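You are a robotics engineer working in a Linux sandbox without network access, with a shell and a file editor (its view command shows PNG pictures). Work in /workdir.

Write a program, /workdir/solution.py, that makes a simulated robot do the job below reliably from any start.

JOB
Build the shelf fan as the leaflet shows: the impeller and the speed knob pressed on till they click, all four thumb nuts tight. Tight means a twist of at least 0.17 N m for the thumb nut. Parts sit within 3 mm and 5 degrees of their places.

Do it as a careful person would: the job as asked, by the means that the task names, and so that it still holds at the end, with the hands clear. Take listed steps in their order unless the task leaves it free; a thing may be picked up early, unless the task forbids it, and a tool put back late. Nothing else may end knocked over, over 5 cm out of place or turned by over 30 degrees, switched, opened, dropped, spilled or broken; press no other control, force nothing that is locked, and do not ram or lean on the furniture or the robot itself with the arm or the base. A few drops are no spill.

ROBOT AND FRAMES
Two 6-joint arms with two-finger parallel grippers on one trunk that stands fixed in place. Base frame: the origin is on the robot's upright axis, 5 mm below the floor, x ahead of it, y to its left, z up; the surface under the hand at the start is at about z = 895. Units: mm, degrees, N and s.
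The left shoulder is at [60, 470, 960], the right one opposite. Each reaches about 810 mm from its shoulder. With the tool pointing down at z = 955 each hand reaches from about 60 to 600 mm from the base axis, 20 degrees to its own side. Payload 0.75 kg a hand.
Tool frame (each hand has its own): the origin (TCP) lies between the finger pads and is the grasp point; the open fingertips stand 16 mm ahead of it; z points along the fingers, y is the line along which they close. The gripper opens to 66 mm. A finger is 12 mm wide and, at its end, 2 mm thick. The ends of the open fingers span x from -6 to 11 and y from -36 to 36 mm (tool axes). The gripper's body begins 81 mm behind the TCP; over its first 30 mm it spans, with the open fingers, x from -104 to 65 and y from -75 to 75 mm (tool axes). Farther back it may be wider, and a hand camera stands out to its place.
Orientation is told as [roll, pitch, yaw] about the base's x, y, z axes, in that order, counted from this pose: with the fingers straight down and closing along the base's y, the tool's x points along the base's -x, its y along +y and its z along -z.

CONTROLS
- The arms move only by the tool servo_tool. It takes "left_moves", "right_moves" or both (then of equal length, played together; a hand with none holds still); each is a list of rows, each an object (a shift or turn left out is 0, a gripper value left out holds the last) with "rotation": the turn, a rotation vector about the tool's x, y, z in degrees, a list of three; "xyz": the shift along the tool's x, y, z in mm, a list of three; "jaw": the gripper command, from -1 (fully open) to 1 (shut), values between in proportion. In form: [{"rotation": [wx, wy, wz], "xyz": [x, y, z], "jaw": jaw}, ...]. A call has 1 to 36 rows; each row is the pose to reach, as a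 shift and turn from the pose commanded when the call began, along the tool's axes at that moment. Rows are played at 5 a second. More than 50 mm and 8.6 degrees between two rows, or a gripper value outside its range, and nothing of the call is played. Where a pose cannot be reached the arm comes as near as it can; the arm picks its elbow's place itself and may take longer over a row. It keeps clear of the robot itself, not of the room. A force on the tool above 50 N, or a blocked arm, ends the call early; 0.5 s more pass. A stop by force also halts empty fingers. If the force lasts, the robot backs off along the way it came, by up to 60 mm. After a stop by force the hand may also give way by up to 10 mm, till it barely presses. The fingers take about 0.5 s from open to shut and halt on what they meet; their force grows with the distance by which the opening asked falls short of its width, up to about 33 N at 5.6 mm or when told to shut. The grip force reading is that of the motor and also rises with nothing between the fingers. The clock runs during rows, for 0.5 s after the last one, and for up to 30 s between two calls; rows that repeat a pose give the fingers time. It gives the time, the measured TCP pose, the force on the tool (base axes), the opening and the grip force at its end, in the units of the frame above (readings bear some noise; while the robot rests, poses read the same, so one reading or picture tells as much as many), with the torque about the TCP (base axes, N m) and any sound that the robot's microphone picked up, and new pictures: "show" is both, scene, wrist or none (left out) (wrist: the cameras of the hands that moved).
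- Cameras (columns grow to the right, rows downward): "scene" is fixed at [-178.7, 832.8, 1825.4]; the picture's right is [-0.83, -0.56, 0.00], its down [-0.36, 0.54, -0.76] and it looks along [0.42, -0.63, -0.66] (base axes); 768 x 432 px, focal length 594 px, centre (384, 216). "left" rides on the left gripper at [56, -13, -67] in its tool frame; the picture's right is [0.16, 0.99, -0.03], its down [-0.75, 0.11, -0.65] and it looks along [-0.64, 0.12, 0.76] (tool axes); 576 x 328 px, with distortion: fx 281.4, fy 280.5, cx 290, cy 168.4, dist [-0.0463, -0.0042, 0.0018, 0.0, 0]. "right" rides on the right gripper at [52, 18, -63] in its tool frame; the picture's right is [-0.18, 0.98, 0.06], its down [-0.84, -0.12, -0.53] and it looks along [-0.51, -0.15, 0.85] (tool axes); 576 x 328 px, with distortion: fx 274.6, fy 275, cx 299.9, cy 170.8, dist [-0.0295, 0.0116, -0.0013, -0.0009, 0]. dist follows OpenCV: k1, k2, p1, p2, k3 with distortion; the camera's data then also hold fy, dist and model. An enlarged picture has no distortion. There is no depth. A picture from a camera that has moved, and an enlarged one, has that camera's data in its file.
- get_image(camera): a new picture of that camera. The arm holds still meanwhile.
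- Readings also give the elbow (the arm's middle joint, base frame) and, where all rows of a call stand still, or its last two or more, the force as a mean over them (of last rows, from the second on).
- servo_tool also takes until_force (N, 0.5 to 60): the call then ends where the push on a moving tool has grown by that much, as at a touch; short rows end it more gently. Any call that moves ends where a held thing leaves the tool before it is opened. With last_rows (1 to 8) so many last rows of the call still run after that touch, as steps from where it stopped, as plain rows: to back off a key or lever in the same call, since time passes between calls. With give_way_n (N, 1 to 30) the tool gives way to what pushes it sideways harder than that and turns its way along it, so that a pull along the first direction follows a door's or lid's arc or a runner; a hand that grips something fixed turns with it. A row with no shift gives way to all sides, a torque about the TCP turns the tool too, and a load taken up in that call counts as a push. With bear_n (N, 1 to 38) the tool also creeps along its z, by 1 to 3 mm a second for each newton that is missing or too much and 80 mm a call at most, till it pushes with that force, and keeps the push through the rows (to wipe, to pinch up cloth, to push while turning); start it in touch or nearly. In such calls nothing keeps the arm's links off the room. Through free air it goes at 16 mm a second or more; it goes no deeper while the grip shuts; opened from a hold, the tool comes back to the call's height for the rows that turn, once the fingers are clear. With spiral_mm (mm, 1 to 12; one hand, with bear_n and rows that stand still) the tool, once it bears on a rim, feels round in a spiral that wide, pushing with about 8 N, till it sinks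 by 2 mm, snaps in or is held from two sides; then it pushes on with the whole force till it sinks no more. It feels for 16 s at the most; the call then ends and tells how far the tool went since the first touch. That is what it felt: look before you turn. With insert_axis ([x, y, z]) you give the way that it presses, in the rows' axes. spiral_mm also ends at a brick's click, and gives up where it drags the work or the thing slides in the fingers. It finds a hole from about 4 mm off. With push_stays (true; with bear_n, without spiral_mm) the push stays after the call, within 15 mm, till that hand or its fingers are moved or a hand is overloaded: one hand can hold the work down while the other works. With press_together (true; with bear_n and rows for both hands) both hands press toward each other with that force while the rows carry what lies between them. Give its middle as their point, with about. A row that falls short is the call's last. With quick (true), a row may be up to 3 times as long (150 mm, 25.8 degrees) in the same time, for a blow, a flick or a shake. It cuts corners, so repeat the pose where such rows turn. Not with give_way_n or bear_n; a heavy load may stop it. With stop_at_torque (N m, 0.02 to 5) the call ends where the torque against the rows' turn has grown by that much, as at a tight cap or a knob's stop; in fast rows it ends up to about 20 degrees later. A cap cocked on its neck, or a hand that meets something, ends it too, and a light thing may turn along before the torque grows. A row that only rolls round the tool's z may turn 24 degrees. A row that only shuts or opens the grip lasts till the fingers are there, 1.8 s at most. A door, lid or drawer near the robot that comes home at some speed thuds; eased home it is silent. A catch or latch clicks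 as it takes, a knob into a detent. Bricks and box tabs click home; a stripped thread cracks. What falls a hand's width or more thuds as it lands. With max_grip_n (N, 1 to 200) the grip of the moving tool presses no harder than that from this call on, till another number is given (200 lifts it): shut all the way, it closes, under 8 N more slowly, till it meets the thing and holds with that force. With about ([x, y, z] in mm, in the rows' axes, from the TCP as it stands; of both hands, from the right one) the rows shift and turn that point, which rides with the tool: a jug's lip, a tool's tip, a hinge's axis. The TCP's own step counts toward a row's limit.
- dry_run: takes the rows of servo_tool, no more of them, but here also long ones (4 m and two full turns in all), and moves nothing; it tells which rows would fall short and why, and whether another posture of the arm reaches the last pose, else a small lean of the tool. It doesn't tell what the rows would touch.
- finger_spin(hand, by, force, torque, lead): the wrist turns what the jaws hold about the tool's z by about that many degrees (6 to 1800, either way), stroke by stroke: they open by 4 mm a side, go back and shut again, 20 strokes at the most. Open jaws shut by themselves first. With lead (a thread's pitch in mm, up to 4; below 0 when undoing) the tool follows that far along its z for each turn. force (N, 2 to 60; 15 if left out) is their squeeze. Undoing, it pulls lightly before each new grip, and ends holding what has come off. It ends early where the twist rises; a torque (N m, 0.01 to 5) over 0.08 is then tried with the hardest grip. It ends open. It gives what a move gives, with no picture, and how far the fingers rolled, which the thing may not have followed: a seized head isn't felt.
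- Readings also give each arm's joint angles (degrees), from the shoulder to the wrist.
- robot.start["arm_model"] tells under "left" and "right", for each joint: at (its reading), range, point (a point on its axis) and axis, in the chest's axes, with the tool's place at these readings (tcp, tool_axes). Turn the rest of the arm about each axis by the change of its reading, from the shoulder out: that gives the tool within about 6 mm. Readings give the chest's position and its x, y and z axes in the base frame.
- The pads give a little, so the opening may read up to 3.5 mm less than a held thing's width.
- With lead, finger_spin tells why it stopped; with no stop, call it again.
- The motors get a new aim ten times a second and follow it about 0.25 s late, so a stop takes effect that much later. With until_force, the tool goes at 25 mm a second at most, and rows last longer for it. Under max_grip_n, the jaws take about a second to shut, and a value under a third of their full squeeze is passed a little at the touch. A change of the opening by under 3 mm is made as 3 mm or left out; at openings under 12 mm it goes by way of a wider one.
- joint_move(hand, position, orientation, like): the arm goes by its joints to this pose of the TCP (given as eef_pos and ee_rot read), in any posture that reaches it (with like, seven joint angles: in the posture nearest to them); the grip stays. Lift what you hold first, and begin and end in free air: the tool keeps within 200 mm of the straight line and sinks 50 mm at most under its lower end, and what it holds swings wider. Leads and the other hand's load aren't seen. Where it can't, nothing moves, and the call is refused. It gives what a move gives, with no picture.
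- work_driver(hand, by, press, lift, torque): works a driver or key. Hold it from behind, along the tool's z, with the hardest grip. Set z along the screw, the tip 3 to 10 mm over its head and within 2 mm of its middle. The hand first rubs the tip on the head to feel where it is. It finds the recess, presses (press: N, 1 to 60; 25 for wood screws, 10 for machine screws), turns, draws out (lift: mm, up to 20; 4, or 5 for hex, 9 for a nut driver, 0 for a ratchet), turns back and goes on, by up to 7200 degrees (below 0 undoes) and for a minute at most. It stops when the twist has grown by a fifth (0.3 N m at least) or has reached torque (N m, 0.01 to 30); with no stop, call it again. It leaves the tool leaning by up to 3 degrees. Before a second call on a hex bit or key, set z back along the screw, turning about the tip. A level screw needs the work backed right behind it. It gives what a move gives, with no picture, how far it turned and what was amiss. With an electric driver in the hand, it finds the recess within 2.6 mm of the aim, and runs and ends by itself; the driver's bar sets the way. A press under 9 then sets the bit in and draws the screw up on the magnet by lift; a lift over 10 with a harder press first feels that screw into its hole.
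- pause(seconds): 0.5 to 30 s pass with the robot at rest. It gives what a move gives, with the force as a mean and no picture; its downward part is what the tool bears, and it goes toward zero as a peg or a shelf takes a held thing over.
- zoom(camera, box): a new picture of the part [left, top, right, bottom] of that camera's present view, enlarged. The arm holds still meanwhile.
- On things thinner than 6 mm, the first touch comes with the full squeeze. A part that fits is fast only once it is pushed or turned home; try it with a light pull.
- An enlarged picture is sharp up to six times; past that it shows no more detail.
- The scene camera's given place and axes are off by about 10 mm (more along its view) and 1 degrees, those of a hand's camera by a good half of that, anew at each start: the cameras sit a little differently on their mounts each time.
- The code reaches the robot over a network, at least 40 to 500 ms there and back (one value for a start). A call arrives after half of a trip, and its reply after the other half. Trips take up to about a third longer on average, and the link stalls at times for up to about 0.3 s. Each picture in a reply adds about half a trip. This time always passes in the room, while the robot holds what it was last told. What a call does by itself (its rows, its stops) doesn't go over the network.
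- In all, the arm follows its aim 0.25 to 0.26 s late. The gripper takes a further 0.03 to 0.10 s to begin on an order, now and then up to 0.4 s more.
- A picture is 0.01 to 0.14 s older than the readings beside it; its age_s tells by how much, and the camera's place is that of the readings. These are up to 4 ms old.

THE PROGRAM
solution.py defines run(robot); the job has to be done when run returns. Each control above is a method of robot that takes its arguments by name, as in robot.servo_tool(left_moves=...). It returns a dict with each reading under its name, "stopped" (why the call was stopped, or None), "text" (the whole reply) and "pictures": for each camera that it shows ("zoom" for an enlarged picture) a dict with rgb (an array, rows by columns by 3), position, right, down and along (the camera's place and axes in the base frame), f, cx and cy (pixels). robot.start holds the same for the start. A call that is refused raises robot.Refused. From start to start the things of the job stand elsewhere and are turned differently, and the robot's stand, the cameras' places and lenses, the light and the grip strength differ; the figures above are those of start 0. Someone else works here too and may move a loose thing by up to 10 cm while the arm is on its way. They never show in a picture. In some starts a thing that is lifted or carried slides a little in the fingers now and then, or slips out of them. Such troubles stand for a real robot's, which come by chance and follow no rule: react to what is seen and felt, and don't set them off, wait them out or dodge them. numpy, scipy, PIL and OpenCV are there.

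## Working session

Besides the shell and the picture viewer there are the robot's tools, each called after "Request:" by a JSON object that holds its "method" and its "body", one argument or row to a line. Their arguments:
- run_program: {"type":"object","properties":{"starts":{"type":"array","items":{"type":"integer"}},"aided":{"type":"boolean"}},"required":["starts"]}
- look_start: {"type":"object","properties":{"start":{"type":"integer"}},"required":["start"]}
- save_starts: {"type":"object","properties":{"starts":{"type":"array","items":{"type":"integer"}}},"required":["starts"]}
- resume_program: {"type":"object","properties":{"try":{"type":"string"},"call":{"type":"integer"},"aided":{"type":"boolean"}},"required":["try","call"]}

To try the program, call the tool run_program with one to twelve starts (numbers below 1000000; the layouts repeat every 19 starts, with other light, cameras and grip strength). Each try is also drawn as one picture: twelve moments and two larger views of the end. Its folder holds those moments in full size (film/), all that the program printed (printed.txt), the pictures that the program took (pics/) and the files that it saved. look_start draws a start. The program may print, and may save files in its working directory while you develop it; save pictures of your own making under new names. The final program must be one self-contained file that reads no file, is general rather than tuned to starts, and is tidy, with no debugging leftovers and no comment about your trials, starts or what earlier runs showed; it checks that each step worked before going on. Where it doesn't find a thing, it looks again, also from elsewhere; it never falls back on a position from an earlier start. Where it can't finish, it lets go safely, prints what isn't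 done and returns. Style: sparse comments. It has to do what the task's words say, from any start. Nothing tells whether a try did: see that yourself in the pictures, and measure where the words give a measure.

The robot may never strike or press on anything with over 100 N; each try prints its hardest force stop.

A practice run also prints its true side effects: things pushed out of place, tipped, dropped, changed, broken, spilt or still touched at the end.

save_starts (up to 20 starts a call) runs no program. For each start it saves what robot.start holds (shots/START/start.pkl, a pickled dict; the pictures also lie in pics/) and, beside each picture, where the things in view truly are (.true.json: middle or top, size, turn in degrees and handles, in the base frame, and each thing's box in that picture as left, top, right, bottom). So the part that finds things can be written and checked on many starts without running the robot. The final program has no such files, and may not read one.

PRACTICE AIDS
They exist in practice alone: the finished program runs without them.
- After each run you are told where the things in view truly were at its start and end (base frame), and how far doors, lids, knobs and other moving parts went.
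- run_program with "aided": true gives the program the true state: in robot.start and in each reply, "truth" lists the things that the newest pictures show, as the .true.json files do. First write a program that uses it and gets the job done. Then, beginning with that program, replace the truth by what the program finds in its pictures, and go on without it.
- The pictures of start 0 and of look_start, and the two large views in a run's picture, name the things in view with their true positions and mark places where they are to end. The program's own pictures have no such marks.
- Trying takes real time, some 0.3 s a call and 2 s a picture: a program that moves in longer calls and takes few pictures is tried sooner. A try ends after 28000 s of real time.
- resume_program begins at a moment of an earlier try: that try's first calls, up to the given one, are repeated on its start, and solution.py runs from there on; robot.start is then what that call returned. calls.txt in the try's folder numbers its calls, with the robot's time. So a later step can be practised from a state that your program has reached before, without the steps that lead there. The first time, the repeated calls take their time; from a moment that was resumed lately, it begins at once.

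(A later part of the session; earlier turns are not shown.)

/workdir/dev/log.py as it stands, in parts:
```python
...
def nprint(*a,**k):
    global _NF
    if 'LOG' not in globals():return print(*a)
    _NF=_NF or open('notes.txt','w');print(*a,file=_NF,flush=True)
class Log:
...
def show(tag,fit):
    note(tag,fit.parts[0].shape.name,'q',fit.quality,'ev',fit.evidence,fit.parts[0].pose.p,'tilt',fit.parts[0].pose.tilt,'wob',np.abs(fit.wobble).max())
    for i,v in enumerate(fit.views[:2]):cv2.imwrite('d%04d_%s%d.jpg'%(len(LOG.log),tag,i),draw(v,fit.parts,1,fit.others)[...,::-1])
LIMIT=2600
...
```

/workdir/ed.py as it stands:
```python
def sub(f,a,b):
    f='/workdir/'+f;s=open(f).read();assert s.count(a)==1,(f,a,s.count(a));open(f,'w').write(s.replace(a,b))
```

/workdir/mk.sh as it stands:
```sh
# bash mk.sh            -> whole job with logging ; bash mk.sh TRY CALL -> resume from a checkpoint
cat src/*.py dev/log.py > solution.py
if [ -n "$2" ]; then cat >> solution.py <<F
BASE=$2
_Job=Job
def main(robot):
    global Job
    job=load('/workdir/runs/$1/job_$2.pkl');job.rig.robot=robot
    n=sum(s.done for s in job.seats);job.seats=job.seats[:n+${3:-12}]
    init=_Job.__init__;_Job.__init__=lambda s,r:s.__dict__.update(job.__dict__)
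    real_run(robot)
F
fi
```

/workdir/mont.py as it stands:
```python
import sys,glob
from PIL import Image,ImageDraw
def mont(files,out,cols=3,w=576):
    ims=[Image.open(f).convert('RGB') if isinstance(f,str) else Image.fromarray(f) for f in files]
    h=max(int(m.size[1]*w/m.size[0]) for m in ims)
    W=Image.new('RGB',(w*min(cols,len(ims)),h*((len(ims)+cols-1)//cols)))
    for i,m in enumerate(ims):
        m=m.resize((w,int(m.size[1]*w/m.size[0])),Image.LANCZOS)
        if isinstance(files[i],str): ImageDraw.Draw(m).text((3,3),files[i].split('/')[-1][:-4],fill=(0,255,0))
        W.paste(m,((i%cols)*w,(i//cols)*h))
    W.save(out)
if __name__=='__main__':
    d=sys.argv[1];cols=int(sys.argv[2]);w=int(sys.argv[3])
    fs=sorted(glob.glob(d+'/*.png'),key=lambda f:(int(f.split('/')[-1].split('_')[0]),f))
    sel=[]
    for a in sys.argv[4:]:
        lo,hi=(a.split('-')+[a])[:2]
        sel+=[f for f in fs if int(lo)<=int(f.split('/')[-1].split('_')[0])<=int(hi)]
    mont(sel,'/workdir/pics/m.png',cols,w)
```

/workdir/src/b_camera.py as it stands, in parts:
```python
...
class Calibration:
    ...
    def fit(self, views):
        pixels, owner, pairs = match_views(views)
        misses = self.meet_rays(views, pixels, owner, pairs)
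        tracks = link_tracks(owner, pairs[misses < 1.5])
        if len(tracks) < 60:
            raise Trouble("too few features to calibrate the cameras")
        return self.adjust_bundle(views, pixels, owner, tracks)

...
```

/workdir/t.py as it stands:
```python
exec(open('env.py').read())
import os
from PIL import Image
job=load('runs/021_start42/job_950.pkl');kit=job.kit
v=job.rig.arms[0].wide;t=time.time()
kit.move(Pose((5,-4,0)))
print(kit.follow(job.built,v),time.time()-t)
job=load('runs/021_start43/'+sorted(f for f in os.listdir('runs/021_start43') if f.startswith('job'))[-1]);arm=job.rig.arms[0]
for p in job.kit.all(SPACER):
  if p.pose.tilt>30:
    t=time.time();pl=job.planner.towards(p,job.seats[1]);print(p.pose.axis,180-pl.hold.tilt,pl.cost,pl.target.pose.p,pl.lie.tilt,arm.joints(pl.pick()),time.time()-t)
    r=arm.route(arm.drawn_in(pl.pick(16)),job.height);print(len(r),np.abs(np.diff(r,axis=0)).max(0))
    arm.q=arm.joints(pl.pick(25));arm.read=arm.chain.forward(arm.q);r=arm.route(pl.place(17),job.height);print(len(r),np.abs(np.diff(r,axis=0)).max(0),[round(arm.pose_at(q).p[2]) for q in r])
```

```bash
cd /workdir && cat src/e_shapes.py src/f_find.py
```

```text
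# ---------------------------------------------------------------- the kit's parts, at full size

CORNERS = 52.5 * np.array([(1, 1), (1, -1), (-1, 1), (-1, -1)])
FAN, SHAFT = np.array([-34.85, 0]), np.array([73.3, 0])
PLATE_TOP, STUD_TOP, BOX_TOP, SHAFT_TOP, MOTOR_TOP, EYE_TOP = 2.4, 66.4, 26.0, 38.6, 24.5, 3.5
NEST_HALF = np.array([117, 82])
BOARD_MIDDLE, BOARD_HALF, BOARD_THICKNESS = np.array([0, -35, 0]), np.array([380, 140]), 8.0

BOARD, PLATE = Shape("kit board"), Shape("wall plate")
SPACER = Shape("spacer", grip_width=17.8, grip_above=1)
FRAME = Shape("frame", grip_width=30.5, grip_above=8, square=True)
IMPELLER = Shape("impeller", grip_width=41, grip_above=20)
GUARD = Shape("guard", grip_width=27.2, grip_above=3.5, square=True)
NUT = Shape("thumb nut", grip_width=24.8, grip_above=3)
KNOB = Shape("speed knob", grip_width=22.8, grip_above=3)


def draw_shapes():
    BOARD.solid(BOARD_HALF, -BOARD_THICKNESS, 0, corner=8)

    PLATE.solid((104.6, 69.6), 0, PLATE_TOP, corner=1)
    PLATE.outline((104.85, 69.9), PLATE_TOP, 22)
    PLATE.solid((22.3, 31.7), PLATE_TOP, BOX_TOP - 0.3, SHAFT, 2)
    PLATE.outline((22.6, 32), BOX_TOP - 0.15, 3, SHAFT)
    PLATE.post(2.93, BOX_TOP, SHAFT_TOP - 1, SHAFT)
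    for side in (1, -1):
        PLATE.ring(2.92, PLATE_TOP, (73.15, 52.1 * side))
    for corner in CORNERS:
        PLATE.post(2.33, PLATE_TOP, STUD_TOP - 1.5, FAN + corner)
        PLATE.ring(1.1, STUD_TOP, FAN + corner)

    SPACER.post(8.9, 0.1, 11.9, bore=4.2)
    for radius, z in ((8.9, 0.1), (8.8, 11.9), (4.13, 12), (2.85, 10.9), (4.13, 0)):
        SPACER.ring(radius, z)

    FRAME.solid((59.8, 59.8), 0.5, 37.5, corner=6, bore=57)
    FRAME.outline((60.1, 60.1), 37.5, 7)
    FRAME.outline((60, 60), 0.1, 7)
    FRAME.post(15.25, 5.7, 22.1)
    for radius, z in ((56.85, 37.9), (56.9, 0), (15.5, 22.1), (13, MOTOR_TOP), (15.3, 5.7)):
        FRAME.ring(radius, z)

    IMPELLER.solid((54, 54), 0, 19, corner=54)
    IMPELLER.post(20.5, 21, 28.6)
    for radius, z in ((20.5, 28.6), (19.1, 30.1), (20.65, 20.3)):
        IMPELLER.ring(radius, z)

    GUARD.post(13.6, 3, 15.7)
    GUARD.ring(13.6, 15.7)
    GUARD.ring(12.45, 17.15)
    for wire in (27.65, 42.85, 58.05):
        GUARD.ring(wire - 1, 2.6)
        GUARD.ring(wire + 1, 2.6)
    for corner in CORNERS:
        FRAME.ring(3.07, 38, corner)
        GUARD.solid((7.7, 7.7), 0, EYE_TOP - 0.2, corner, 7.7, 3.3)
        GUARD.ring(7.7, EYE_TOP, corner)
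        GUARD.ring(3.08, EYE_TOP, corner)
        out = unit(np.r_[corner, 0])
        for side in (3 * np.cross(Z, out), 3 * np.cross(out, Z)):
            FRAME.line(23 * out + side + 3.7 * Z, 54 * out + side + 3.7 * Z)
            GUARD.line(15 * out + side + 3 * Z, 65 * out + side + 3 * Z)

    NUT.post(12.35, 5, 15, bore=2.7)
    for radius, z in ((12.15, 5), (12.15, 15), (2.62, 15)):
        NUT.ring(radius, z)

    KNOB.post(11.35, 0, 15.7)
    for radius, z in ((11.35, 0), (11.25, 15.7), (9.85, 17.2)):
        KNOB.ring(radius, z)


draw_shapes()


# ---------------------------------------------------------------- finding the parts

SEEN = 0.3


class Chart:
    """The pictures laid onto level planes over the bench."""

    CELL = 1.5

    def __init__(self, views, low=(190, -640), high=(740, 640)):
        self.views, self.low = views, np.array(low, float)
        self.grid = np.stack(np.meshgrid(*[np.arange(a, b, self.CELL) for a, b in zip(low, high)], indexing="ij"), -1)
        self.pictures = [np.dstack([v.rgb, np.uint8(255) * ~v.finger_mask()]) for v in views]

    def place(self, cell, z):
        return np.r_[self.grid[tuple(cell)], z]

    def laid(self, z):
        """Each picture on the plane at this height, and the weight of each of its cells."""
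        size = self.grid.shape[1::-1]
        coarse = np.dstack([self.grid, np.full(self.grid.shape[:2], z)])[4::8, 4::8]
        for view, picture in zip(self.views, self.pictures):
            K = np.array([[view.f, 0, view.centre[0]], [0, view.f, view.centre[1]], [0, 0, 1]])
            H = K @ view.pose.R.T @ np.c_[self.CELL * Y, self.CELL * X, np.r_[self.low, z] - view.pose.p]
            flat = cv2.warpPerspective(picture, H, size, flags=cv2.INTER_LINEAR | cv2.WARP_INVERSE_MAP)
            sharpness = view.f * (view.pose.p[2] - z) / norm(coarse - view.pose.p) ** 2
            weight = np.clip(2 * sharpness - 0.3, 0, 1) * (view.pose.local(coarse)[..., 2] > 30)
            valid = cv2.erode(flat[..., 3], np.ones((5, 5))) == 255
            yield flat[..., :3].astype(np.float32), cv2.resize(weight.astype(np.float32), size) * valid

    def mean(self, z, measure):
        total, weights = 0, 0.5
        for rgb, weight in self.laid(z):
            total, weights = total + measure(rgb) * weight, weights + weight
        return total / weights

    def edges(self, z):
        """Edge strength as a complex number whose angle is twice that of the edge's normal."""
        def measure(rgb):
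            gx, gy = cv2.Sobel(rgb, -1, 0, 1, scale=1 / 8), cv2.Sobel(rgb, -1, 1, 0, scale=1 / 8)
            field = (gx * gx - gy * gy) @ np.ones(3, np.float32) + 2j * ((gx * gy) @ np.ones(3, np.float32))
            return field / (np.abs(field) + 60)
        return self.mean(z, measure)

    def likeness(self, edges, shape, scale, yaw, low, high):
        """How well the shape's level edges between two heights fit the field, at every place."""
        samples = shape.edges[(shape.edges[:, 2] > low) & (shape.edges[:, 2] < high) & (shape.edges[:, 6] == 0)]
        points, tangents = samples[:, :3] @ turn(Z * yaw).T * scale, samples[:, 3:6] @ turn(Z * yaw).T
        cells = np.round(points[:, :2] / self.CELL).astype(int)
        pattern = np.zeros(2 * np.abs(cells).max(0) + 1, np.complex64)
        np.add.at(pattern, tuple((cells + np.abs(cells).max(0)).T), -(tangents[:, 0] + 1j * tangents[:, 1]) ** 2)
        return sum(cv2.filter2D(part(edges), -1, part(pattern), borderType=cv2.BORDER_CONSTANT)
                   for part in (np.real, np.imag)) / len(samples)

    def peaks(self, score, least, most):
        cells = np.argwhere((score == maximum_filter(score, 13)) & (score > least))
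        return cells[np.argsort(-score[tuple(cells.T)])[:most]]


def blue(rgb):
    return np.clip((rgb[..., 2] - np.maximum(rgb[..., 0], rgb[..., 1])) / (rgb[..., 2] + 20) * 6 - 0.7, 0, 1)


def warm(rgb):
    return np.clip((rgb[..., 0] + rgb[..., 1] - 2 * rgb[..., 2]) / (rgb[..., 0] + rgb[..., 1] + 40) * 7 - 2, 0, 1)


def dark(rgb):
    return np.clip((125 - rgb.max(-1)) / 40, 0, 1)


def blobs(colour, radius):
    inner, outer = (cv2.GaussianBlur(colour, (0, 0), k * radius / Chart.CELL) for k in (0.55, 1.6))
    return inner - outer


def nearest_views(views, point, count=8):
    seeing = [v for v in views if v.frames(point) and not v.behind_hands(point)]
    return sorted(seeing, key=lambda v: norm(v.pose.p - point) / v.f)[:count]


class Kit:
    """Where the plate and the parts are."""

    CONTENTS = {IMPELLER: 1, FRAME: 1, GUARD: 1, SPACER: 4, NUT: 4, KNOB: 1}
    COLOURS = {SPACER: blue, NUT: warm, KNOB: dark}

    def __init__(self, chart):
        self.plate = self.find_plate(chart)
        self.board = Part(BOARD, Pose(self.plate.at(BOARD_MIDDLE), self.plate.pose.R), self.scale)
        self.parts = [self.plate]

    @property
    def scale(self):
        return self.plate.scale

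    def all(self, shape):
        return [part for part in self.parts if part.shape is shape]

    def missing(self, shape):
        return self.CONTENTS[shape] - len(self.all(shape))

    def off_board(self, point):
        return (np.abs(self.board.pose.local(point)[..., :2]) - BOARD_HALF * self.scale).max(-1)

    def resting(self, point, yaw=0.0):
        """The pose of a part that stands upright under this point."""
        x, y, _ = self.board.pose.local(point)
        z = -BOARD_THICKNESS * self.scale * (self.off_board(point) > 0)
        return Pose(self.board.pose((x, y, z)), self.board.pose.R @ turn(Z * (yaw - self.board.pose.yaw)))

    @staticmethod
    def find_plate(chart):
        layers = sorted(((z, chart.edges(z)) for z in range(880, 922, 3)), key=lambda l: -(np.abs(l[1]) ** 4).sum())
        guesses = []
        for z, edges in layers[:2]:
            lie = np.angle((edges ** 2 * np.abs(edges) ** 2).sum(), deg=True) / 4
            for yaw in lie + np.add.outer((0, 90), (-3, -1.5, 0, 1.5, 3)).ravel():
                for scale in np.arange(0.9, 1.08, 0.02):
                    score = chart.likeness(edges, PLATE, scale, yaw, 0, 5)
                    cell = np.unravel_index(score.argmax(), score.shape)
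                    guesses.append((score.max(), chart.place(cell, z - PLATE_TOP), yaw, scale))
        _, place, yaw, scale = max(guesses, key=lambda guess: guess[0])
        fits = [Fit([Part(PLATE, Pose(place, turn(Z * (yaw + half))), scale)], freedom(1.5, 1.5, 0.1, 0.7, 0.012),
                    nearest_views(chart.views, place, 12)).search(5).refine() for half in (0, 180)]
        best = max(fits, key=lambda fit: fit.quality)
        if best.quality < 0.33:
            raise Trouble("the wall plate was not found")
        return best.parts[0]

    def candidates(self, chart, shape):
        top = MOTOR_TOP if shape is FRAME else EYE_TOP if shape is GUARD else shape.height
        level = self.board.pose.p[2] + (top - 1) * self.scale
        if shape in self.COLOURS:
            colour = chart.mean(level - 5, self.COLOURS[shape])
            rims = [chart.likeness(chart.edges(level - drop), shape, self.scale, 0, top - 2, top + 2)
                    for drop in (0, BOARD_THICKNESS * self.scale)]
            score = blobs(colour, shape.radius) + np.maximum(*rims) * cv2.GaussianBlur(colour, (0, 0), 3)
            return [self.resting(chart.place(cell, level)) for cell in chart.peaks(score, 0.2, 14)]
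        edges, yaws = chart.edges(level), np.arange(0, 90, 2.5) if shape.square else [0]
        scores = np.array([chart.likeness(edges, shape, self.scale, yaw, top - 3, top + 3) for yaw in yaws])
        if shape is not GUARD:
            scores += 2 * blobs(chart.mean(level - 5, warm), 15 if shape is FRAME else 50)
        if shape is FRAME:
            edges = chart.edges(self.board.pose.p[2] + FRAME.height * self.scale)
            scores += [3 * chart.likeness(edges, shape, self.scale, yaw, 35, 40) for yaw in yaws]
        return [self.resting(chart.place(cell, level), yaws[scores[:, cell[0], cell[1]].argmax()])
                for cell in chart.peaks(scores.max(0), 0.2, 3)]

    def overlaps(self, part):
        for other in self.parts:
            gap = norm((part.middle - other.middle)[:2])
            if gap < (0.8 if other.shape in (GUARD, FRAME, PLATE) else 1.0) * min(other.shape.radius, 80) * self.scale:
                return True
        return self.plate.distance(part.pose.p + Z) < 2 or self.board.pose.local(part.pose.p)[1] > BOARD_HALF[1] + 50

    def find(self, chart, shape):
        """Adds what the chart shows of the missing parts of this shape."""
        for pose in self.candidates(chart, shape):
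            part = Part(shape, pose, self.scale)
            if self.missing(shape) and not self.overlaps(part):
                fit = self.locate(part, nearest_views(chart.views, part.middle, 6))
                if fit.quality > 0.33 and not self.overlaps(part):
                    self.parts.append(part)

    def locate(self, part, views):
        """Fits a loose part near its supposed place: standing, or else tilted or lying."""
        def attempt(pose, free):
            return Fit([Part(part.shape, pose, self.scale)], free, views, others).search(5).refine()

        others, middle = [p for p in self.parts if p is not part], part.middle
        standing, beyond = self.resting(middle, part.pose.yaw), self.off_board(middle)
        best = attempt(standing, freedom(2, 0.3, 0.2, 1))
        if abs(beyond) < 14:
            other_level = standing.shifted(Z * np.sign(beyond) * BOARD_THICKNESS * self.scale)
            best = max(best, attempt(other_level, freedom(2, 0.3, 0.2, 1)), key=lambda fit: fit.quality)
        axes = [part.pose.axis]
        if part.shape in self.COLOURS and best.quality < 0.47:
            axes += [turn(toward(a) * tilt)[:, 2] for tilt in (35, 90) for a in range(0, 360, 45)] + [-0.999 * Z + X / 99]
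        least = best.quality + 0.04
        for axis in axes:
            R = turn_between(standing.axis, axis) @ standing.R
            fit = attempt(Pose(middle - R[:, 2] * part.shape.height * self.scale / 2, R),
                          freedom(1.5, 2, *[110 / part.shape.radius] * 2))
            if fit.quality > least:
                best, least = fit, fit.quality
        part.pose = best.parts[0].pose
        if part.shape is SPACER and part.pose.tilt > 90:
            part.pose = part.pose.turned(180 * part.pose.R[:, 0], part.middle)
        return best

    def move(self, change, moved=None):
        """Moves the board with all that is on it."""
        for part in [p for p in self.parts if p is not moved and self.off_board(p.pose.p) < 0] + [self.board]:
            part.pose = change * part.pose

    def follow(self, built, view):
        """Finds the plate and the parts built on it again; says whether the picture shows them."""
        def attempt(reach):
            free, copies = freedom(0.35 * reach, 0.4, 0, 0.12 * reach), [Part(p.shape, p.pose, p.scale) for p in built]
            swings = [np.radians(np.cross(free[3:6].T, part.pose.p - self.plate.pose.p)).T for part in built]
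            together = np.vstack([free + np.pad(swing, ((0, 4), (0, 0))) for swing in swings])
            return Fit(copies, together, [view], copies).search(reach).refine()

        fit = max(map(attempt, (4, 14)), key=lambda fit: fit.quality)
        show('group', fit)
        before = self.plate.pose
        if fit.quality > SEEN:
            self.move(fit.parts[0].pose * self.plate.pose.inverse())
            mid = self.plate.pose
            last = Fit([self.plate], freedom(0.3, 0.1, 0, 0.15), [view], built).refine()
            note('   plate by', before.step_to(mid)[[0, 1, 2, 5]], mid.step_to(self.plate.pose)[[0, 1, 2, 5]], last.quality, last.evidence)
        return fit.quality > SEEN

    def adjust(self, views, calibration):
        """Refines the calibration, the kit's size and the board's level together."""
        parts = [part for part in self.parts if self.off_board(part.pose.p) < -12]
        free = np.zeros((len(parts), 7, 4 + 3 * len(parts)))
        for i, part in enumerate(parts):
            part.pose = self.resting(part.pose.p, part.pose.yaw)
            free[i, :, :4] = freedom(lift=2, tilt=0.3, scale=0.005)
            free[i, 2, 1:3] = np.radians(0.3) * np.cross([X, Y], part.pose.p - self.plate.pose.p)[:, 2]
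            free[i, :, 4 + 3 * i:7 + 3 * i] = freedom(shift=1.5, yaw=1)
        fit = Fit(parts, free.reshape(7 * len(parts), -1), views, self.parts, calibration).refine((0.8, 0.5, 0.3, 0.2))
        self.board = Part(BOARD, Pose(self.plate.at(BOARD_MIDDLE), self.plate.pose.R), self.scale)
        for part in self.parts:
            part.scale = self.scale
        return fit
```

```bash
cd /workdir && cat src/g_plan.py; cat env.py; cat sm.sh; cat ed.py
```

```text
# ---------------------------------------------------------------- planning grasps

LEANS = (0, 6, 12, 17, 22, 26, 30, 34, 37, 40, 43, 46, 49)
HOVER = 5.0


def hand_points(arm, width):
    """Points on the hand's outside, in tool axes, and the room that each needs."""
    fingers = []
    for back in np.r_[0:40:3, 40:98:7]:
        inner, half = width / 2 + 0.11 * min(back, 45), np.interp(back, [0, 60], [5.5, 28])
        thickness = np.interp(back, [0, 32, 42, 60], [2.5, 12.5, 21, 25])
        for y, spread in ((inner, half), (inner + thickness / 2, 0.9 * half), (inner + thickness, 0.8 * half)):
            fingers += [TIP + (x, side * y, -back) for x in np.linspace(-spread, spread, 5) for side in (1, -1)]
    body = [(x, y, z) for x in (-36, 36) for y in range(-75, 76, 10) for z in (-81, -105, -130)]
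    body += [(x, y, -81) for x in (-104, -85, -60, 50, 65) for y in range(-25, 26, 10)]
    body += list(arm.rig.camera_mount(arm)([(x, y, -2) for x in (-12, -4, 4, 12) for y in (-12, 0, 12)]))
    return np.array(fingers + body), np.repeat([0, 4], [len(fingers), len(body)])


def grasp(part, lean, azimuth):
    """The tool's pose in the part's axes."""
    sine, R = np.sin(np.radians(lean)), leaning(lean, azimuth)
    tip = Z * (part.shape.grip_above * part.scale + 1.5 + 5.5 * abs(sine)) + 3.5 * sine * toward(azimuth)
    if part.shape is FRAME:
        tip[2] += 0.4 * max(0, abs(lean) - 30)  # keeps the fingers off its wall
    elif abs(lean) > LEANS[-1]:
        tip = Z * (part.shape.height + part.shape.grip_above) * part.scale / 2 + 3.5 * R[:, 2]
    return Pose(tip - R @ TIP, R)


def resting_tilt(lean):
    """The tilt in which a part can be set down when the fingers lean this much against its axis."""
    return np.sign(lean) * (0 if abs(lean) < 62 else 90 if abs(lean) < 145 else 180)


class Seat:
    """Where a part belongs, with the heights of its foot: at home, let go, and first touching."""

    def __init__(self, plate, shape, at, home, loose, entry):
        self.plate, self.shape, self.place = plate, shape, np.r_[at, home]
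        self.loose, self.depth = (loose - home) * plate.scale, (entry - home) * plate.scale
        self.part, self.done = None, False

    @property
    def pose(self):
        return Pose(self.plate.at(self.place), self.plate.pose.R)


class Spot:
    """A free place on the board."""

    def __init__(self, pose):
        self.pose, self.loose, self.depth = pose, 0.0, 0.0


class Plan:
    """One pick and place: hold is the part's pose in the tool's axes, lie that in the target's."""

    def __init__(self, arm, part, cost, hold, opening):
        self.arm, self.part, self.cost, self.hold, self.opening = arm, part, cost, hold, opening
        self.target, self.lie, self.aside = None, None, np.zeros(3)

    @property
    def depth(self):
        return max(0.0, self.target.depth - self.lie.p[2])

    @property
    def risen(self):
        return self.target.pose.local(self.arm.pose(self.hold.p))[2] - self.lie.p[2]

    def pick(self, rise=0.0):
        return (self.part.pose * self.hold.inverse()).shifted(Z * rise)

    def place(self, rise=0.0):
        return self.target.pose * self.lie.shifted(Z * rise + self.aside) * self.hold.inverse()


def cheapest(plans):
    return min((plan for plan in plans if plan and plan.cost < np.inf), key=lambda plan: plan.cost, default=None)


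class Planner:
    def __init__(self, rig, kit):
        self.rig, self.kit, self.hands = rig, kit, {}

    def clearance(self, arm, pose, part, spare=8):
        width = round(part.width + spare)
        if (arm, width) not in self.hands:
            self.hands[arm, width] = hand_points(arm, width)
        points, room = self.hands[arm, width]
        points, board = pose(points), self.kit.board
        heights = board.pose.local(points)[:, 2] + BOARD_THICKNESS * board.scale - room
        if not 0 < heights.min() < 95:
            return heights.min()
        points, room = points[heights < 95], room[heights < 95]
        return min((other.distance(points) - room).min() + 3 * (other is board) for other in self.kit.parts + [board]
                   if other is not part and norm(other.pose.p - pose.p) < other.shape.radius + 190 or other is board)

    def effort(self, arm, pose, rise, part, spare=8):
        """What it costs to come down on this pose from a height; infinite if it can't be done."""
        top = pose.shifted(Z * rise)
        if max(arm.stretch(top), arm.stretch(pose)) > STRETCH or pose.tilt < 128 or abs(pose.R[2, 1]) > 0.3:
            return np.inf
        gap = min(self.clearance(arm, pose.shifted(Z * z), part, spare) for z in (0, 12))
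        q = arm.joints(pose) if gap > 0.5 else None
        if q is None or np.abs(q[3:]).max() > 155 or arm.joints(top, q) is None:
            return np.inf
        return (0.6 * max(0, arm.stretch(top) - 565) + 5 * max(0, 3.5 - gap) + 20 * abs(pose.R[2, 1])
                + 0.05 * abs(q[3]) + 0.04 * abs(q[5]) + 0.5 * max(0, 30 - q[4]))

    def take(self, arm, part, lean, azimuths):
        """The cheapest way to take the part, or None."""
        if part.shape is FRAME and abs(lean) > 40:
            return None
        plans = []
        for azimuth in azimuths:
            tool = grasp(part, lean, azimuth)
            for spare, extra in ((12, 0), (6, 5)):
                cost = self.effort(arm, part.pose * tool, 25, part, spare) + extra
                plans.append(Plan(arm, part, cost + 0.3 * abs(lean) + 0.01 * lean ** 2, tool.inverse(), part.width + spare))
                if cost < 5:
                    break
        return cheapest(plans)

    def places(self, arm, part, target, lean):
        """Cost, azimuth and height of the ways to let the part go at the target, cheapest first."""
        ways = []
        slides = np.arange(0, max(1, target.depth - 20), 6) if part.shape is SPACER else [0]
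        for azimuth in arm.azimuth(target.pose.p) - target.pose.yaw + np.arange(-60, 61, 10):
            for height in target.loose + np.array(slides):
                pose = target.pose * grasp(part, lean, azimuth).shifted(Z * height)
                cost = self.effort(arm, pose, target.depth - height + HOVER + 6, part)
                ways.append((cost + 0.4 * height, azimuth, height))
                if cost < np.inf:
                    break
        return sorted(way for way in ways if way[0] < np.inf)

    def direct(self, part, target):
        """The best way to take the part and bring it to the target in one grip, or None."""
        best = None
        for lean in LEANS:
            if best and best.cost < 0.3 * lean + 0.01 * lean ** 2:
                break
            for arm in self.rig.arms:
                for cost, azimuth, height in self.places(arm, part, target, lean)[:6 if part.shape.square else 1]:
                    plan = self.take(arm, part, lean, azimuth + np.arange(0, 360, 90 if part.shape.square else 15))
                    if plan:
                        plan.target, plan.lie = target, grasp(part, lean, azimuth).shifted(Z * height) * plan.hold
                        plan.cost += cost
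                        best = cheapest([best, plan])
        return best

    def spots(self, part, squared=False):
        """Free places on the board for the part; squared with the plate, it can stand nearer to that."""
        kit, radius = self.kit, part.shape.radius * part.scale
        half = (BOARD_HALF - 25) * kit.scale
        grid = [(u, v, 1) for u in np.linspace(-half[0], half[0], 45) for v in np.linspace(-half[1], half[1], 15)]
        points = kit.board.pose(grid)
        gaps = [(np.abs(kit.plate.pose.local(points)[:, :2]) - (NEST_HALF - 21 * squared) * kit.scale).max(1)]
        gaps += [norm((points - other.pose.p)[:, :2]) - other.shape.radius * kit.scale
                 for other in kit.parts if other not in (part, kit.plate)]
        free = points[np.min(gaps, 0) > max(radius + 4, 32)]
        return [Spot(kit.resting(point, kit.board.pose.yaw)) for point in free]

    def by_way_of_board(self, part, target):
        """A plan that sets the part down where an arm can take it on to the target."""
        def reach(point):
            return [norm(point - arm.chain.shoulder) for arm in self.rig.arms]

        arms = [np.argmin(reach(part.pose.p)), np.argmin(reach(target.pose.p))]
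        spots = self.spots(part, part.shape.square)
        for spot in sorted(spots, key=lambda spot: np.abs(np.take(reach(spot.pose.p), arms) - 480).max())[:12:2]:
            first = self.direct(part, spot)
            if first:
                now, part.pose = part.pose, spot.pose * first.lie
                second, part.pose = self.direct(part, target), now
                if second:
                    first.cost += second.cost + 8
                    return first
        return None

    def aside(self, part, away_from=None):
        """A plan that only sets the part down elsewhere, more upright if it has toppled."""
        leans = LEANS if part.pose.tilt < 8 else range(-175, 180, 10)
        plan = cheapest(self.take(arm, part, lean, range(0, 360, 15)) for arm in self.rig.arms for lean in leans)
        return plan and self.park(plan, away_from)

    def park(self, plan, away_from=None):
        """Makes a free place within easy reach the plan's target."""
        arm, part, axis = plan.arm, plan.part, plan.hold.axis
        lean = heading(-axis[[2, 0]])
        lean = np.clip(lean - resting_tilt(lean), -43, 43)
        spots = [spot for spot in self.spots(part)
                 if away_from is None or norm(spot.pose.p - away_from) > part.shape.radius + 90]
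        for spot in sorted(spots, key=lambda spot: abs(norm(spot.pose.p - arm.chain.shoulder) - 400))[:60]:
            ways = []
            for swing in range(-150, 151, 30):
                R = leaning(lean, arm.azimuth(spot.pose.p) - spot.pose.yaw + swing) @ plan.hold.R
                lie = Pose(Z * part.scale * (part.shape.radius * norm(R[:2, 2]) - min(0, part.shape.height * R[2, 2])), R)
                ways.append((self.effort(arm, spot.pose * lie * plan.hold.inverse(), 25, part), lie))
            cost, lie = min(ways, key=lambda way: way[0])
            if cost < 20:
                plan.target, plan.lie = spot, lie
                return plan
        return None

    def towards(self, part, seat):
        """The best next move for a part that belongs on the seat, or None."""
        plan = self.direct(part, seat)
        if not plan or plan.cost > 40:
            plan = cheapest([plan, self.by_way_of_board(part, seat)])
        if not plan and part.pose.tilt > 8 or part.pose.tilt > 60:
            plan = self.aside(part) or plan
        return plan

    def sweep(self, seat):
        """Arm, lean and the azimuths between which the hand can best turn round a seated part."""
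        runs = []
        for arm in self.rig.arms:
            for lean in LEANS:
                first = None
                for azimuth in arm.azimuth(seat.pose.p) - seat.pose.yaw + np.arange(-110, 111, 5):
                    if self.effort(arm, seat.pose * grasp(seat.part, lean, azimuth), 0, seat.part) == np.inf:
                        first = None
                        continue
                    first = azimuth if first is None else first
                    runs.append((1900 / (azimuth - first + 1) + 0.3 * lean, arm, lean, first, azimuth))
        if not runs:
            raise Trouble(f"no hand gets at the {seat.shape.name} on its seat")
        return min(runs, key=lambda entry: entry[0])[1:]
import glob,pickle,time,sys,json
for _f in sorted(glob.glob('/workdir/src/*.py'))+['/workdir/dev/log.py']:exec(compile(open(_f).read(),_f,'exec'))
from mont import mont
View.other_tool=Pose()
# summary of a run's notes: bash sm.sh 022 [pattern]
for d in runs/$1_start*; do echo "## $d $(grep END $d/notes.txt) $(grep adjust $d/notes.txt | sed 's/.*\] \[/[/')"; grep -E "${2:-TROUBLE|BLOCKED|WIGGLE|>>|seated\? False|search}" $d/notes.txt | grep -v "heard: snap" | cut -c1-${3:-130} | sed 's/  */ /g' | head -${4:-14}; done
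def sub(f,a,b):
    f='/workdir/'+f;s=open(f).read();assert s.count(a)==1,(f,a,s.count(a));open(f,'w').write(s.replace(a,b))
```

```bash
cd /workdir && python - <<'E'
from ed import sub
sub('dev/log.py',"    for i,v in enumerate(fit.views[:2]):cv2","    if 'LOG' not in globals():return\n    for i,v in enumerate(fit.views[:2]):cv2")
E
timeout 500 python t.py; bash mk.sh; python -c "import solution"
```

```text
 group wall plate q 0.5 ev 104.9 [434.91  20.94 886.78] tilt 0.48 wob 0.71
    plate by [-4.87  3.93 -0.02  0.01] [-0.11  0.04  0.01  0.01] 0.71 27.62
True 0.9079220294952393
[ 1.   -0.03  0.04] 54.999999999999986 47.92127320064192 [444.47 323.17 900.28] 12.0 [ 24.67  33.79  75.89   8.02 100.29  18.11] 2.053683280944824
18 [2.41 2.11 5.6  2.24 8.88 3.37]
27 [1.16 2.76 4.26 4.57 5.54 6.82] [957, 980, 1002, 1025, 1025, 1025, 1025, 1025, 1025, 1025, 1025, 1025, 1025, 1025, 1025, 1025, 1025, 1025, 1025, 1005, 986, 966, 946, 941, 938, 936, 936]
```

```bash
cd /workdir && cat src/b_camera.py src/d_fit.py
```

```text
# ---------------------------------------------------------------- cameras and calibration

# Per arm: six joint offsets, four sags under gravity, the camera's shift and turn on its mount.
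CALIBRATION_SPREAD = np.r_[1, .5, .5, 3, 2, 5, [.08] * 4, 4, 4, 7, [.35] * 3]


def joint_error(chain, q, calibration):
    return calibration[:6] + np.r_[0, calibration[6:10] * chain.levers(q)[1:5] / [400, 300, 100, 100], 0]


def in_gripper(points, width, margin=0.0):
    """Which points, in tool axes, lie in the fingers or the gripper's body."""
    x, y, back = points[..., 0], np.abs(points[..., 1]) - width / 2, TIP[2] - points[..., 2]
    finger = ((back > -margin) & (back < 100) & (y > np.interp(back, [0, 45], [0, 5]) - margin)
              & (y < np.interp(back, [0, 32, 42, 60], [2.5, 16, 26, 30]) + margin)
              & (np.abs(x - TIP[0]) < np.interp(back, [0, 60], [4.7, 28]) - 0.25 * np.maximum(y - 0.11 * back, 0) + margin))
    body = ((back > 95 - margin) & (back < 240) & (np.abs(points[..., 1]) < 75 + margin)
            & (x < 36 + margin) & (x > np.where(np.abs(points[..., 1]) < 25, -104, -36) - margin))
    return finger | body


class View:
    """One picture of a hand camera, without distortion, and the state it was taken in."""

    def __init__(self, arm, picture):
        self.arm, self.q, self.read_tool, self.width = arm, arm.q, arm.read, arm.width
        self.other_tool = arm.rig.other(arm).pose
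        self.f = float(picture["f"])
        self.centre = np.array([picture["cx"], picture["cy"]]) - 0.5
        self.rgb = np.ascontiguousarray(picture["rgb"], np.uint8)
        self.size = np.array(self.rgb.shape[1::-1])
        if picture.get("dist") is not None:
            K = np.array([[self.f, 0, self.centre[0]], [0, self.f, self.centre[1]], [0, 0, 1]])
            lens = K.copy()
            lens[1, 1] = picture["fy"]
            maps = cv2.initUndistortRectifyMap(lens, np.array(picture["dist"], float), None, K,
                                               tuple(self.size), cv2.CV_32FC1)
            self.rgb = cv2.remap(self.rgb, *maps, cv2.INTER_CUBIC, borderMode=cv2.BORDER_REPLICATE)
        axes = np.array([picture[k] for k in ("right", "down", "along")]).T
        self.read = Pose(picture["position"], Rotation.from_matrix(axes).as_matrix())
        self.place()

    def pose_for(self, calibration):
        mount = Pose(calibration[10:13], turn(calibration[13:]))
        return self.arm.correction(self.q, calibration) * self.read * mount

    def place(self):
        self.pose = self.pose_for(self.arm.calibration)

    def sensitivity(self):
        """How the camera's pose changes with each number of its arm's calibration."""
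        c = self.arm.calibration
        return np.array([self.pose.step_to(self.pose_for(c + d)) for d in 0.01 * np.eye(len(c))]).T * 100

    def project(self, points):
        c = self.pose.local(points)
        return self.centre + self.f * c[..., :2] / np.maximum(c[..., 2:], 1.0)

    def slopes(self, points):
        """Pixels per mm of each point, and per step of the camera's pose."""
        c = self.pose.local(points)
        depth = np.maximum(c[:, 2], 1.0)[:, None, None]
        by_point = (self.pose.R.T[:2] - c[:, :2, None] / depth * self.pose.axis) * self.f / depth
        return by_point, np.concatenate([-by_point, np.radians(by_point @ skew(points - self.pose.p))], 2)

    def rays(self, pixels):
        xy = (np.asarray(pixels, float) - self.centre) / self.f
        return unit(np.concatenate([xy, np.ones_like(xy[..., :1])], -1) @ self.pose.R.T)

    def frames(self, points, border=3):
        uv = self.project(points)
        return (self.pose.local(points)[..., 2] > 15) & np.all((uv > border) & (uv < self.size - 1 - border), -1)

    def behind_fingers(self, rays, reach=140.0):
        tool = self.arm.correction(self.q) * self.read_tool
        depths = np.minimum(np.arange(24, 140, 2.5), np.asarray(reach)[..., None])
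        sight = tool.local(self.pose.p) + (rays @ tool.R)[..., None, :] * depths[..., None]
        return in_gripper(sight, self.width, 1.0).any(-1)

    def behind_hands(self, points):
        rays = points - self.pose.p
        sight = self.other_tool.local(self.pose.p + rays[..., None, :] * np.linspace(0.2, 1, 25)[:, None])
        return self.behind_fingers(unit(rays), norm(rays)) | in_gripper(sight, OPENING, 3.0).any(-1)

    def finger_mask(self):
        """The pixels that the camera's own fingers cover."""
        hit = self.behind_fingers(self.rays(np.stack(np.meshgrid(*[np.arange(1.5, n, 4) for n in self.size]), -1)))
        return cv2.resize(np.uint8(255) * hit, tuple(self.size)) > 0


def features(view):
    grey = cv2.cvtColor(view.rgb, cv2.COLOR_RGB2GRAY)
    sift = cv2.SIFT_create(1200, contrastThreshold=0.02, enable_precise_upscale=True)
    keys, codes = sift.detectAndCompute(grey, (~view.finger_mask()).astype(np.uint8))
    if len(keys) < 3:
        return np.zeros((3, 2)), np.zeros((3, 128), np.float32)
    return np.array([k.pt for k in keys]), np.sqrt(codes / codes.sum(1, keepdims=True))


def match_views(views):
    """All features' pixels and view numbers, and the pairs that look alike, best first."""
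    found = [features(v) for v in views]
    first = np.cumsum([0] + [len(uv) for uv, _ in found])
    pairs, costs = [], []
    for i, (_, a) in enumerate(found):
        for j, (_, b) in enumerate(found[:i]):
            if angle(views[i].pose.axis, views[j].pose.axis) > 75:
                continue
            cost, rows = 2 - 2 * a @ b.T, np.arange(len(a))
            best = cost.argmin(1)
            mutual, lowest = cost.argmin(0)[best] == rows, cost[rows, best]
            cost[rows, best] = 9
            good = mutual & (lowest < 0.55 * cost.min(1))
            pairs.append(np.c_[first[i] + rows[good], first[j] + best[good]])
            costs.append(lowest[good])
    owner = np.repeat(np.arange(len(views)), np.diff(first))
    return np.vstack([uv for uv, _ in found]), owner, np.vstack(pairs)[np.argsort(np.concatenate(costs))]


def link_tracks(owner, pairs):
    tracks = {}
    for a, b in pairs:
        one, two = tracks.get(a, [a]), tracks.get(b, [b])
        if not set(owner[one]) & set(owner[two]):
            tracks.update(dict.fromkeys(one + two, one + two))
    return [t for key, t in tracks.items() if key == t[0] and len(t) >= 3]


class Calibration:
    """Finds both arms' joint offsets and camera mounts from features seen in many views."""

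    def __init__(self, arms):
        self.arms = arms
        self.prior = np.diag(np.tile(CALIBRATION_SPREAD, 2) ** -2.0)
        self.expected = np.zeros(len(self.prior))

    @property
    def values(self):
        return np.concatenate([arm.calibration for arm in self.arms])

    @property
    def pull(self):
        return self.prior @ (self.expected - self.values)

    def keep(self, information):
        """Makes the present values, known this well, the starting point of later fits."""
        self.prior, self.expected = information, self.values

    def shift(self, step, views):
        for arm, part in zip(self.arms, np.split(step, 2)):
            arm.calibration = arm.calibration + part
        for view in views:
            view.place()

    def sensitivity(self, view):
        own = view.sensitivity()
        return np.hstack([own * (arm is view.arm) for arm in self.arms])

    def fit(self, views):
        pixels, owner, pairs = match_views(views)
        misses = self.meet_rays(views, pixels, owner, pairs)
        tracks = link_tracks(owner, pairs[misses < 1.5])
        if len(tracks) < 60:
            raise Trouble("too few features to calibrate the cameras")
        return self.adjust_bundle(views, pixels, owner, tracks)

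    def meet_rays(self, views, pixels, owner, pairs):
        i, j = owner[pairs].T
        G = np.array([self.sensitivity(v) for v in views])
        for softness in (20, 15, 10, 7, 5, 3, 2, 1.5, 1, 1, 0.7):
            rays = np.vstack([v.rays(pixels[owner == k]) for k, v in enumerate(views)])
            places = np.array([v.pose.p for v in views])
            a, b, base = rays[pairs[:, 0]], rays[pairs[:, 1]], places[j] - places[i]
            size = views[0].f / (np.hypot(norm(np.cross(base, a)), norm(np.cross(base, b))) + 5)
            normal = np.cross(a, b)
            miss = np.sum(base * normal, 1) * size
            by_i = np.c_[-normal, np.radians(np.cross(a, np.cross(b, base)))]
            by_j = np.c_[normal, np.radians(np.cross(b, np.cross(base, a)))]
            J = (np.einsum("nk,nkm->nm", by_i, G[i]) + np.einsum("nk,nkm->nm", by_j, G[j])) * size[:, None]
            weight = 0.1 / softness ** 2 / (1 + (miss / softness) ** 2) ** 2
            H, g = J.T @ (J * weight[:, None]) + self.prior, J.T @ (weight * miss) - self.pull
            self.shift(-np.linalg.solve(H, g), views)
        return np.abs(miss)

    def adjust_bundle(self, views, pixels, owner, tracks):
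        seen = np.concatenate(tracks)
        point = np.repeat(np.arange(len(tracks)), [len(t) for t in tracks])[np.argsort(seen)]
        pixels, owner = pixels[np.sort(seen)], owner[np.sort(seen)]

        def total(values):
            out = np.zeros((len(tracks),) + values.shape[1:])
            np.add.at(out, point, values)
            return out

        rays = np.vstack([v.rays(pixels[owner == k]) for k, v in enumerate(views)])
        guess = np.array([v.pose.p for v in views])[owner] + 600 * rays
        across = 1.00001 * np.eye(3) - rays[:, :, None] * rays[:, None]
        points = np.linalg.solve(total(across), total(across @ guess[:, :, None]))[:, :, 0]
        G = np.array([self.sensitivity(v) for v in views])[owner]
        for softness in (2, 2, 1.5, 1, 1, 0.7, 0.7, 0.6, 0.6, 0.6):
            shares = [points[point[owner == k]] for k in range(len(views))]
            miss = np.vstack([v.project(p) for v, p in zip(views, shares)]) - pixels
            by_point, by_pose = map(np.concatenate, zip(*[v.slopes(p) for v, p in zip(views, shares)]))
            ahead = np.concatenate([v.pose.local(p)[:, 2] > 60 for v, p in zip(views, shares)])
            w = (ahead / 0.6 / (1 + (norm(miss) / softness) ** 2) ** 0.75)[:, None, None]
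            A, B, r = w * by_pose @ G, w * by_point, w * miss[:, :, None]
            Bt, flat = B.transpose(0, 2, 1), A.reshape(-1, A.shape[2])
            inverse = np.linalg.inv(total(Bt @ B) + 1e-5 * np.eye(3))
            mixed, pull = total(Bt @ A), total(Bt @ r)
            gain = inverse @ mixed
            information = flat.T @ flat + self.prior - np.einsum("nki,nkj->ij", mixed, gain)
            g = flat.T @ r.ravel() - self.pull - np.einsum("nki,nk->i", gain, pull[:, :, 0])
            step = -np.linalg.solve(information, g)
            points = points - (inverse @ pull)[:, :, 0] - gain @ step
            self.shift(step, views)
        self.keep(information)
        good = total((norm(miss) < 1.0) * ahead) >= 3
        return points[good & (np.trace(inverse, axis1=1, axis2=2) < 25)]


# ---------------------------------------------------------------- fitting shapes to pictures

class Shape:
    """A part at full size: samples of its edges, and the solids that can hide them."""

    def __init__(self, name, grip_width=0.0, grip_above=0.0, square=False):
        self.name, self.grip_width, self.grip_above, self.square = name, grip_width, grip_above, square
        self.solids, self.edges, self.radius, self.height = [], np.zeros((0, 8)), 0.0, 0.0

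    def edge(self, points, tangents, girth):
        for flank in sorted({girth, -girth}):
            extra = np.tile([flank, len(points) ** -0.5], (len(points), 1))
            self.edges = np.vstack([self.edges, np.c_[points, tangents + 0 * points, extra]])

    def line(self, a, b, girth=0.0):
        a, b = np.array(a, float), np.array(b, float)
        n = int(3.1 * np.sqrt(norm(b - a)) + 0.5)
        self.edge(a + (b - a) * (np.arange(n)[:, None] + 0.5) / n, unit(b - a), girth)

    def ring(self, radius, z, at=(0, 0), girth=0.0):
        out = toward(np.linspace(0, 360, int(11.1 * np.sqrt(radius)), endpoint=False))
        self.edge(np.r_[at, z] + radius * out, np.cross(Z, out), girth)

    def outline(self, half, z, corner, at=(0, 0)):
        (x, y), middle = half, np.r_[at, z]
        for side in (1, -1):
            self.line(middle + [corner - x, side * y, 0], middle + [x - corner, side * y, 0])
            self.line(middle + [side * x, corner - y, 0], middle + [side * x, y - corner, 0])

    def solid(self, half, low, high, at=(0, 0), corner=0.0, bore=-9.0):
        self.solids.append((np.array(at, float), np.array(half) - corner, corner, bore, low, high))
        self.radius = max(self.radius, norm(np.abs(at) + half - corner) + corner)
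        self.height = max(self.height, high)

    def post(self, radius, low, high, at=(0, 0), bore=-9.0):
        self.solid((radius, radius), low, high, at, radius, bore)
        self.line(np.r_[at, low], np.r_[at, high], radius)

    def distance(self, points):
        x, y, z = np.moveaxis(points, -1, 0)
        nearest = np.full(x.shape, np.inf)
        for at, half, corner, bore, low, high in self.solids:
            u, v = np.abs(x - at[0]), np.abs(y - at[1])
            side = np.sqrt(np.maximum(u - half[0], 0) ** 2 + np.maximum(v - half[1], 0) ** 2) - corner
            side = np.maximum(side, bore - np.sqrt(u * u + v * v))
            nearest = np.minimum(nearest, np.maximum(side, np.maximum(low - z, z - high)))
        return nearest


class Part:
    def __init__(self, shape, pose, scale=1.0):
        self.shape, self.pose, self.scale = shape, pose, scale

    def at(self, points):
        return self.pose(np.array(points, float) * self.scale)

    @property
    def middle(self):
        return self.at(Z * self.shape.height / 2)

    @property
    def width(self):
        return self.shape.grip_width * self.scale

    def distance(self, points):
        return self.shape.distance(self.pose.local(points) / self.scale) * self.scale

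    def contains(self, points, margin):
        inside = np.zeros(points.shape[:-1], bool)
        local = self.pose.local(points) / self.scale
        near = ((local[..., 2] < self.shape.height + margin)
                & (local[..., 0] ** 2 + local[..., 1] ** 2 < (self.shape.radius + margin) ** 2))
        inside[near] = self.shape.distance(local[near]) < margin
        return inside

    def visible_edges(self, view, others):
        """Points, directions and numbers of the edge samples that the view should show."""
        edges = self.shape.edges
        points, tangents, flank = self.at(edges[:, :3]), edges[:, 3:6] @ self.pose.R.T, edges[:, 6:7] * self.scale
        side = np.cross(tangents, view.pose.p - points)
        sine = flank / np.maximum(norm(side)[:, None], 1e-6)
        side = unit(side)
        points = points + flank * (side * np.sqrt(np.maximum(1 - sine ** 2, 0)) + np.cross(side, tangents) * sine)
        index = np.flatnonzero(view.frames(points) & (np.abs(sine[:, 0]) < 0.8))
        back = view.pose.p - points[index]
        sight = points[index, None] + unit(back)[:, None] * (np.geomspace(6.7, 150, 56)[:, None] - 6)
        hidden = self.contains(sight, -0.25).any(1)
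        for other in others:
            if other is not self and norm(other.pose.p - self.pose.p) < other.shape.radius + self.shape.radius + 90:
                hidden |= other.contains(sight, 0.3).any(1)
        index = index[~(hidden | view.behind_hands(points[index]))]
        return points[index], tangents[index], index


class Sighting:
    """The edges that a picture shows near a part's edges; their offsets are in mm."""

    def __init__(self, view, part, others, reach):
        points, tangents, index = part.visible_edges(view, others)
        self.weights = part.shape.edges[index, 7]
        if not len(index):
            return
        by_point, by_pose = view.slopes(points)
        along = unit(np.einsum("nij,nj->ni", by_point, tangents))
        normal = along[:, ::-1] * [-1, 1]
        self.pixel = 1 / norm(np.einsum("ni,nij->nj", normal, by_point))
        self.by_view = np.einsum("ni,nij->nj", normal * self.pixel[:, None], by_pose)
        by_shift, arm = -self.by_view[:, :3], points - part.pose.p
        self.by_part = np.c_[by_shift, np.radians(np.cross(arm, by_shift)), np.sum(arm * by_shift, 1) / part.scale]

        n = int(np.clip(reach / np.median(self.pixel), 2, 90)) + 4
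        grid = (view.project(points)[:, None, None] + np.arange(-n, n + 1)[:, None] * normal[:, None, None]
                + np.arange(-2, 3)[:, None, None] * along[:, None, None]).astype(np.float32)
        strip = cv2.remap(view.rgb.astype(np.float32), grid.reshape(-1, 2 * n + 1, 2), None, cv2.INTER_LINEAR,
                          borderMode=cv2.BORDER_REPLICATE).reshape(len(index), 5, -1, 3)
        across = norm(gaussian_filter1d(strip.mean(1), 0.9, axis=1, order=1))
        askew = norm(gaussian_filter1d(strip[:, 3:].sum(1) - strip[:, :2].sum(1), 0.9, axis=1)) / 6
        before, peak, after = across[:, :-2], across[:, 1:-1], across[:, 2:]
        clear = np.maximum(peak - 1.5 * askew[:, 1:-1] - 0.7, 0) * ((peak > before) & (peak >= after))
        place = np.arange(1 - n, n) + np.clip((after - before) / (4 * peak - 2 * before - 2 * after + 1e-6), -.5, .5)
        best = np.argsort(-clear, axis=1)[:, :int(np.clip(n // 2, 3, 10))]
        self.offsets = np.take_along_axis(place, best, 1) * self.pixel[:, None]
        self.strengths = np.take_along_axis(clear / (clear + 4), best, 1)
        self.index, self.points = index, points

    def match(self, expected, tolerance):
        """For each sample: how well an edge fits the expected offset, and by how much it differs."""
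        gaps = self.offsets - expected[..., None]
        likely = self.strengths * np.exp(-0.5 * (gaps / np.hypot(tolerance, 0.7 * self.pixel)[:, None]) ** 2)
        return likely.max(-1), (likely ** 2 * gaps).sum(-1) / ((likely ** 2).sum(-1) + 1e-12)

    def scores(self, steps, tolerance):
        """How well the edges would fit after each of many steps of the part."""
        cell = tolerance / 2
        n = int(np.abs(self.offsets).max() / cell) + 5
        table = self.match(cell * np.arange(-n, n + 1)[:, None], tolerance)[0] * self.weights
        cells = np.clip(np.round(steps @ self.by_part.T / cell).astype(int) + n, 0, 2 * n)
        return np.take_along_axis(table, cells, 0).sum(1)


def freedom(shift=0.0, lift=0.0, tilt=0.0, yaw=0.0, scale=0.0):
    """How far a part may be from its supposed place: one column for each way it can differ."""
    spread = np.array([shift, shift, lift, tilt, tilt, yaw, scale])
    return np.diag(spread)[:, spread > 0]


class Fit:
    """Moves parts until their edges lie on those of the pictures."""

    VIEW_SPREAD = np.array([0.15] * 3 + [0.04] * 3)

    def __init__(self, parts, free, views, others=(), calibration=None):
        self.parts, self.views, self.others, self.calibration = parts, views, others, calibration
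        self.free = free.reshape(len(parts), 7, -1)
        self.start = [(part.pose, part.scale) for part in parts]
        self.state = np.zeros(free.shape[1])
        self.wobble = np.zeros((len(views), 6))
        self.quality = self.evidence = 0.0

    def move(self, step):
        self.state = self.state + step
        for part, (pose, scale), change in zip(self.parts, self.start, self.free @ self.state):
            part.pose, part.scale = pose.moved(change), scale + change[6]

    def sightings(self, view, reach):
        found = [(Sighting(view, part, self.others, reach), free) for part, free in zip(self.parts, self.free)]
        return [(s, free) for s, free in found if len(s.weights)]

    def search(self, reach):
        """Tries many random steps, narrowing down from the given reach in mm."""
        random = np.random.default_rng(1)
        for share in (1.0, 0.45, 0.2):
            steps = share * random.normal(size=(1500, len(self.state))) * np.linspace(0, 1.3, 1500)[:, None] ** 0.5
            score = -0.15 * norm(self.state + steps) ** 2
            for view in self.views:
                for sighting, free in self.sightings(view, reach * share + 1):
                    score = score + sighting.scores(steps @ free.T, max(0.3, 0.12 * reach * share))
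            self.move(steps[score.argmax()])
        return self

    def refine(self, tolerances=(0.8, 0.4, 0.2)):
        k, calibration = len(self.state), self.calibration
        for tolerance in tolerances:
            blocks = []
            for view in self.views:
                G = calibration.sensitivity(view) if calibration else np.zeros((6, 0))
                blocks.append([(s, np.c_[s.by_part @ free, s.by_view @ G, s.by_view * self.VIEW_SPREAD])
                               for s, free in self.sightings(view, 1.2 + 2 * tolerance)])
            prior, pull = np.eye(k), -self.state
            if calibration:
                prior = block_diag(prior, calibration.prior)
                pull = np.r_[pull, calibration.pull]
            step = np.zeros(len(pull))
            for _ in range(6):
                step = step + self.solve(blocks, tolerance, step, prior, pull - prior @ step)
            self.move(step[:k])
            if calibration:
                calibration.shift(step[k:], self.views)
        return self

    def solve(self, blocks, tolerance, step, H, g):
        n, answers, sums = len(step), [], np.zeros(2)
        for block, wobble in zip(blocks, self.wobble):
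            A, b = np.diag(np.r_[np.zeros(n), np.ones(6)]), np.r_[np.zeros(n), -wobble]
            for sighting, J in block:
                fits, gaps = sighting.match(J @ np.r_[step, wobble], tolerance)
                weights = sighting.weights * fits / (fits + 0.25) / (0.1 ** 2 + (0.4 * sighting.pixel) ** 2)
                A, b = A + J.T @ (J * weights[:, None]), b + J.T @ (weights * gaps)
                sums += [sighting.weights @ fits, sighting.weights.sum()]
            answers.append(np.linalg.solve(A[n:, n:], np.c_[A[n:, :n], b[n:]]))
            H, g = H + A[:n, :n] - A[:n, n:] @ answers[-1][:, :n], g + b[:n] - A[:n, n:] @ answers[-1][:, n]
        change = np.linalg.solve(H, g)
        self.wobble += [answer @ np.r_[-change, 1] for answer in answers]
        self.information, self.evidence, self.quality = H, sums[0], sums[0] / (sums[1] + 1)
        return change
```

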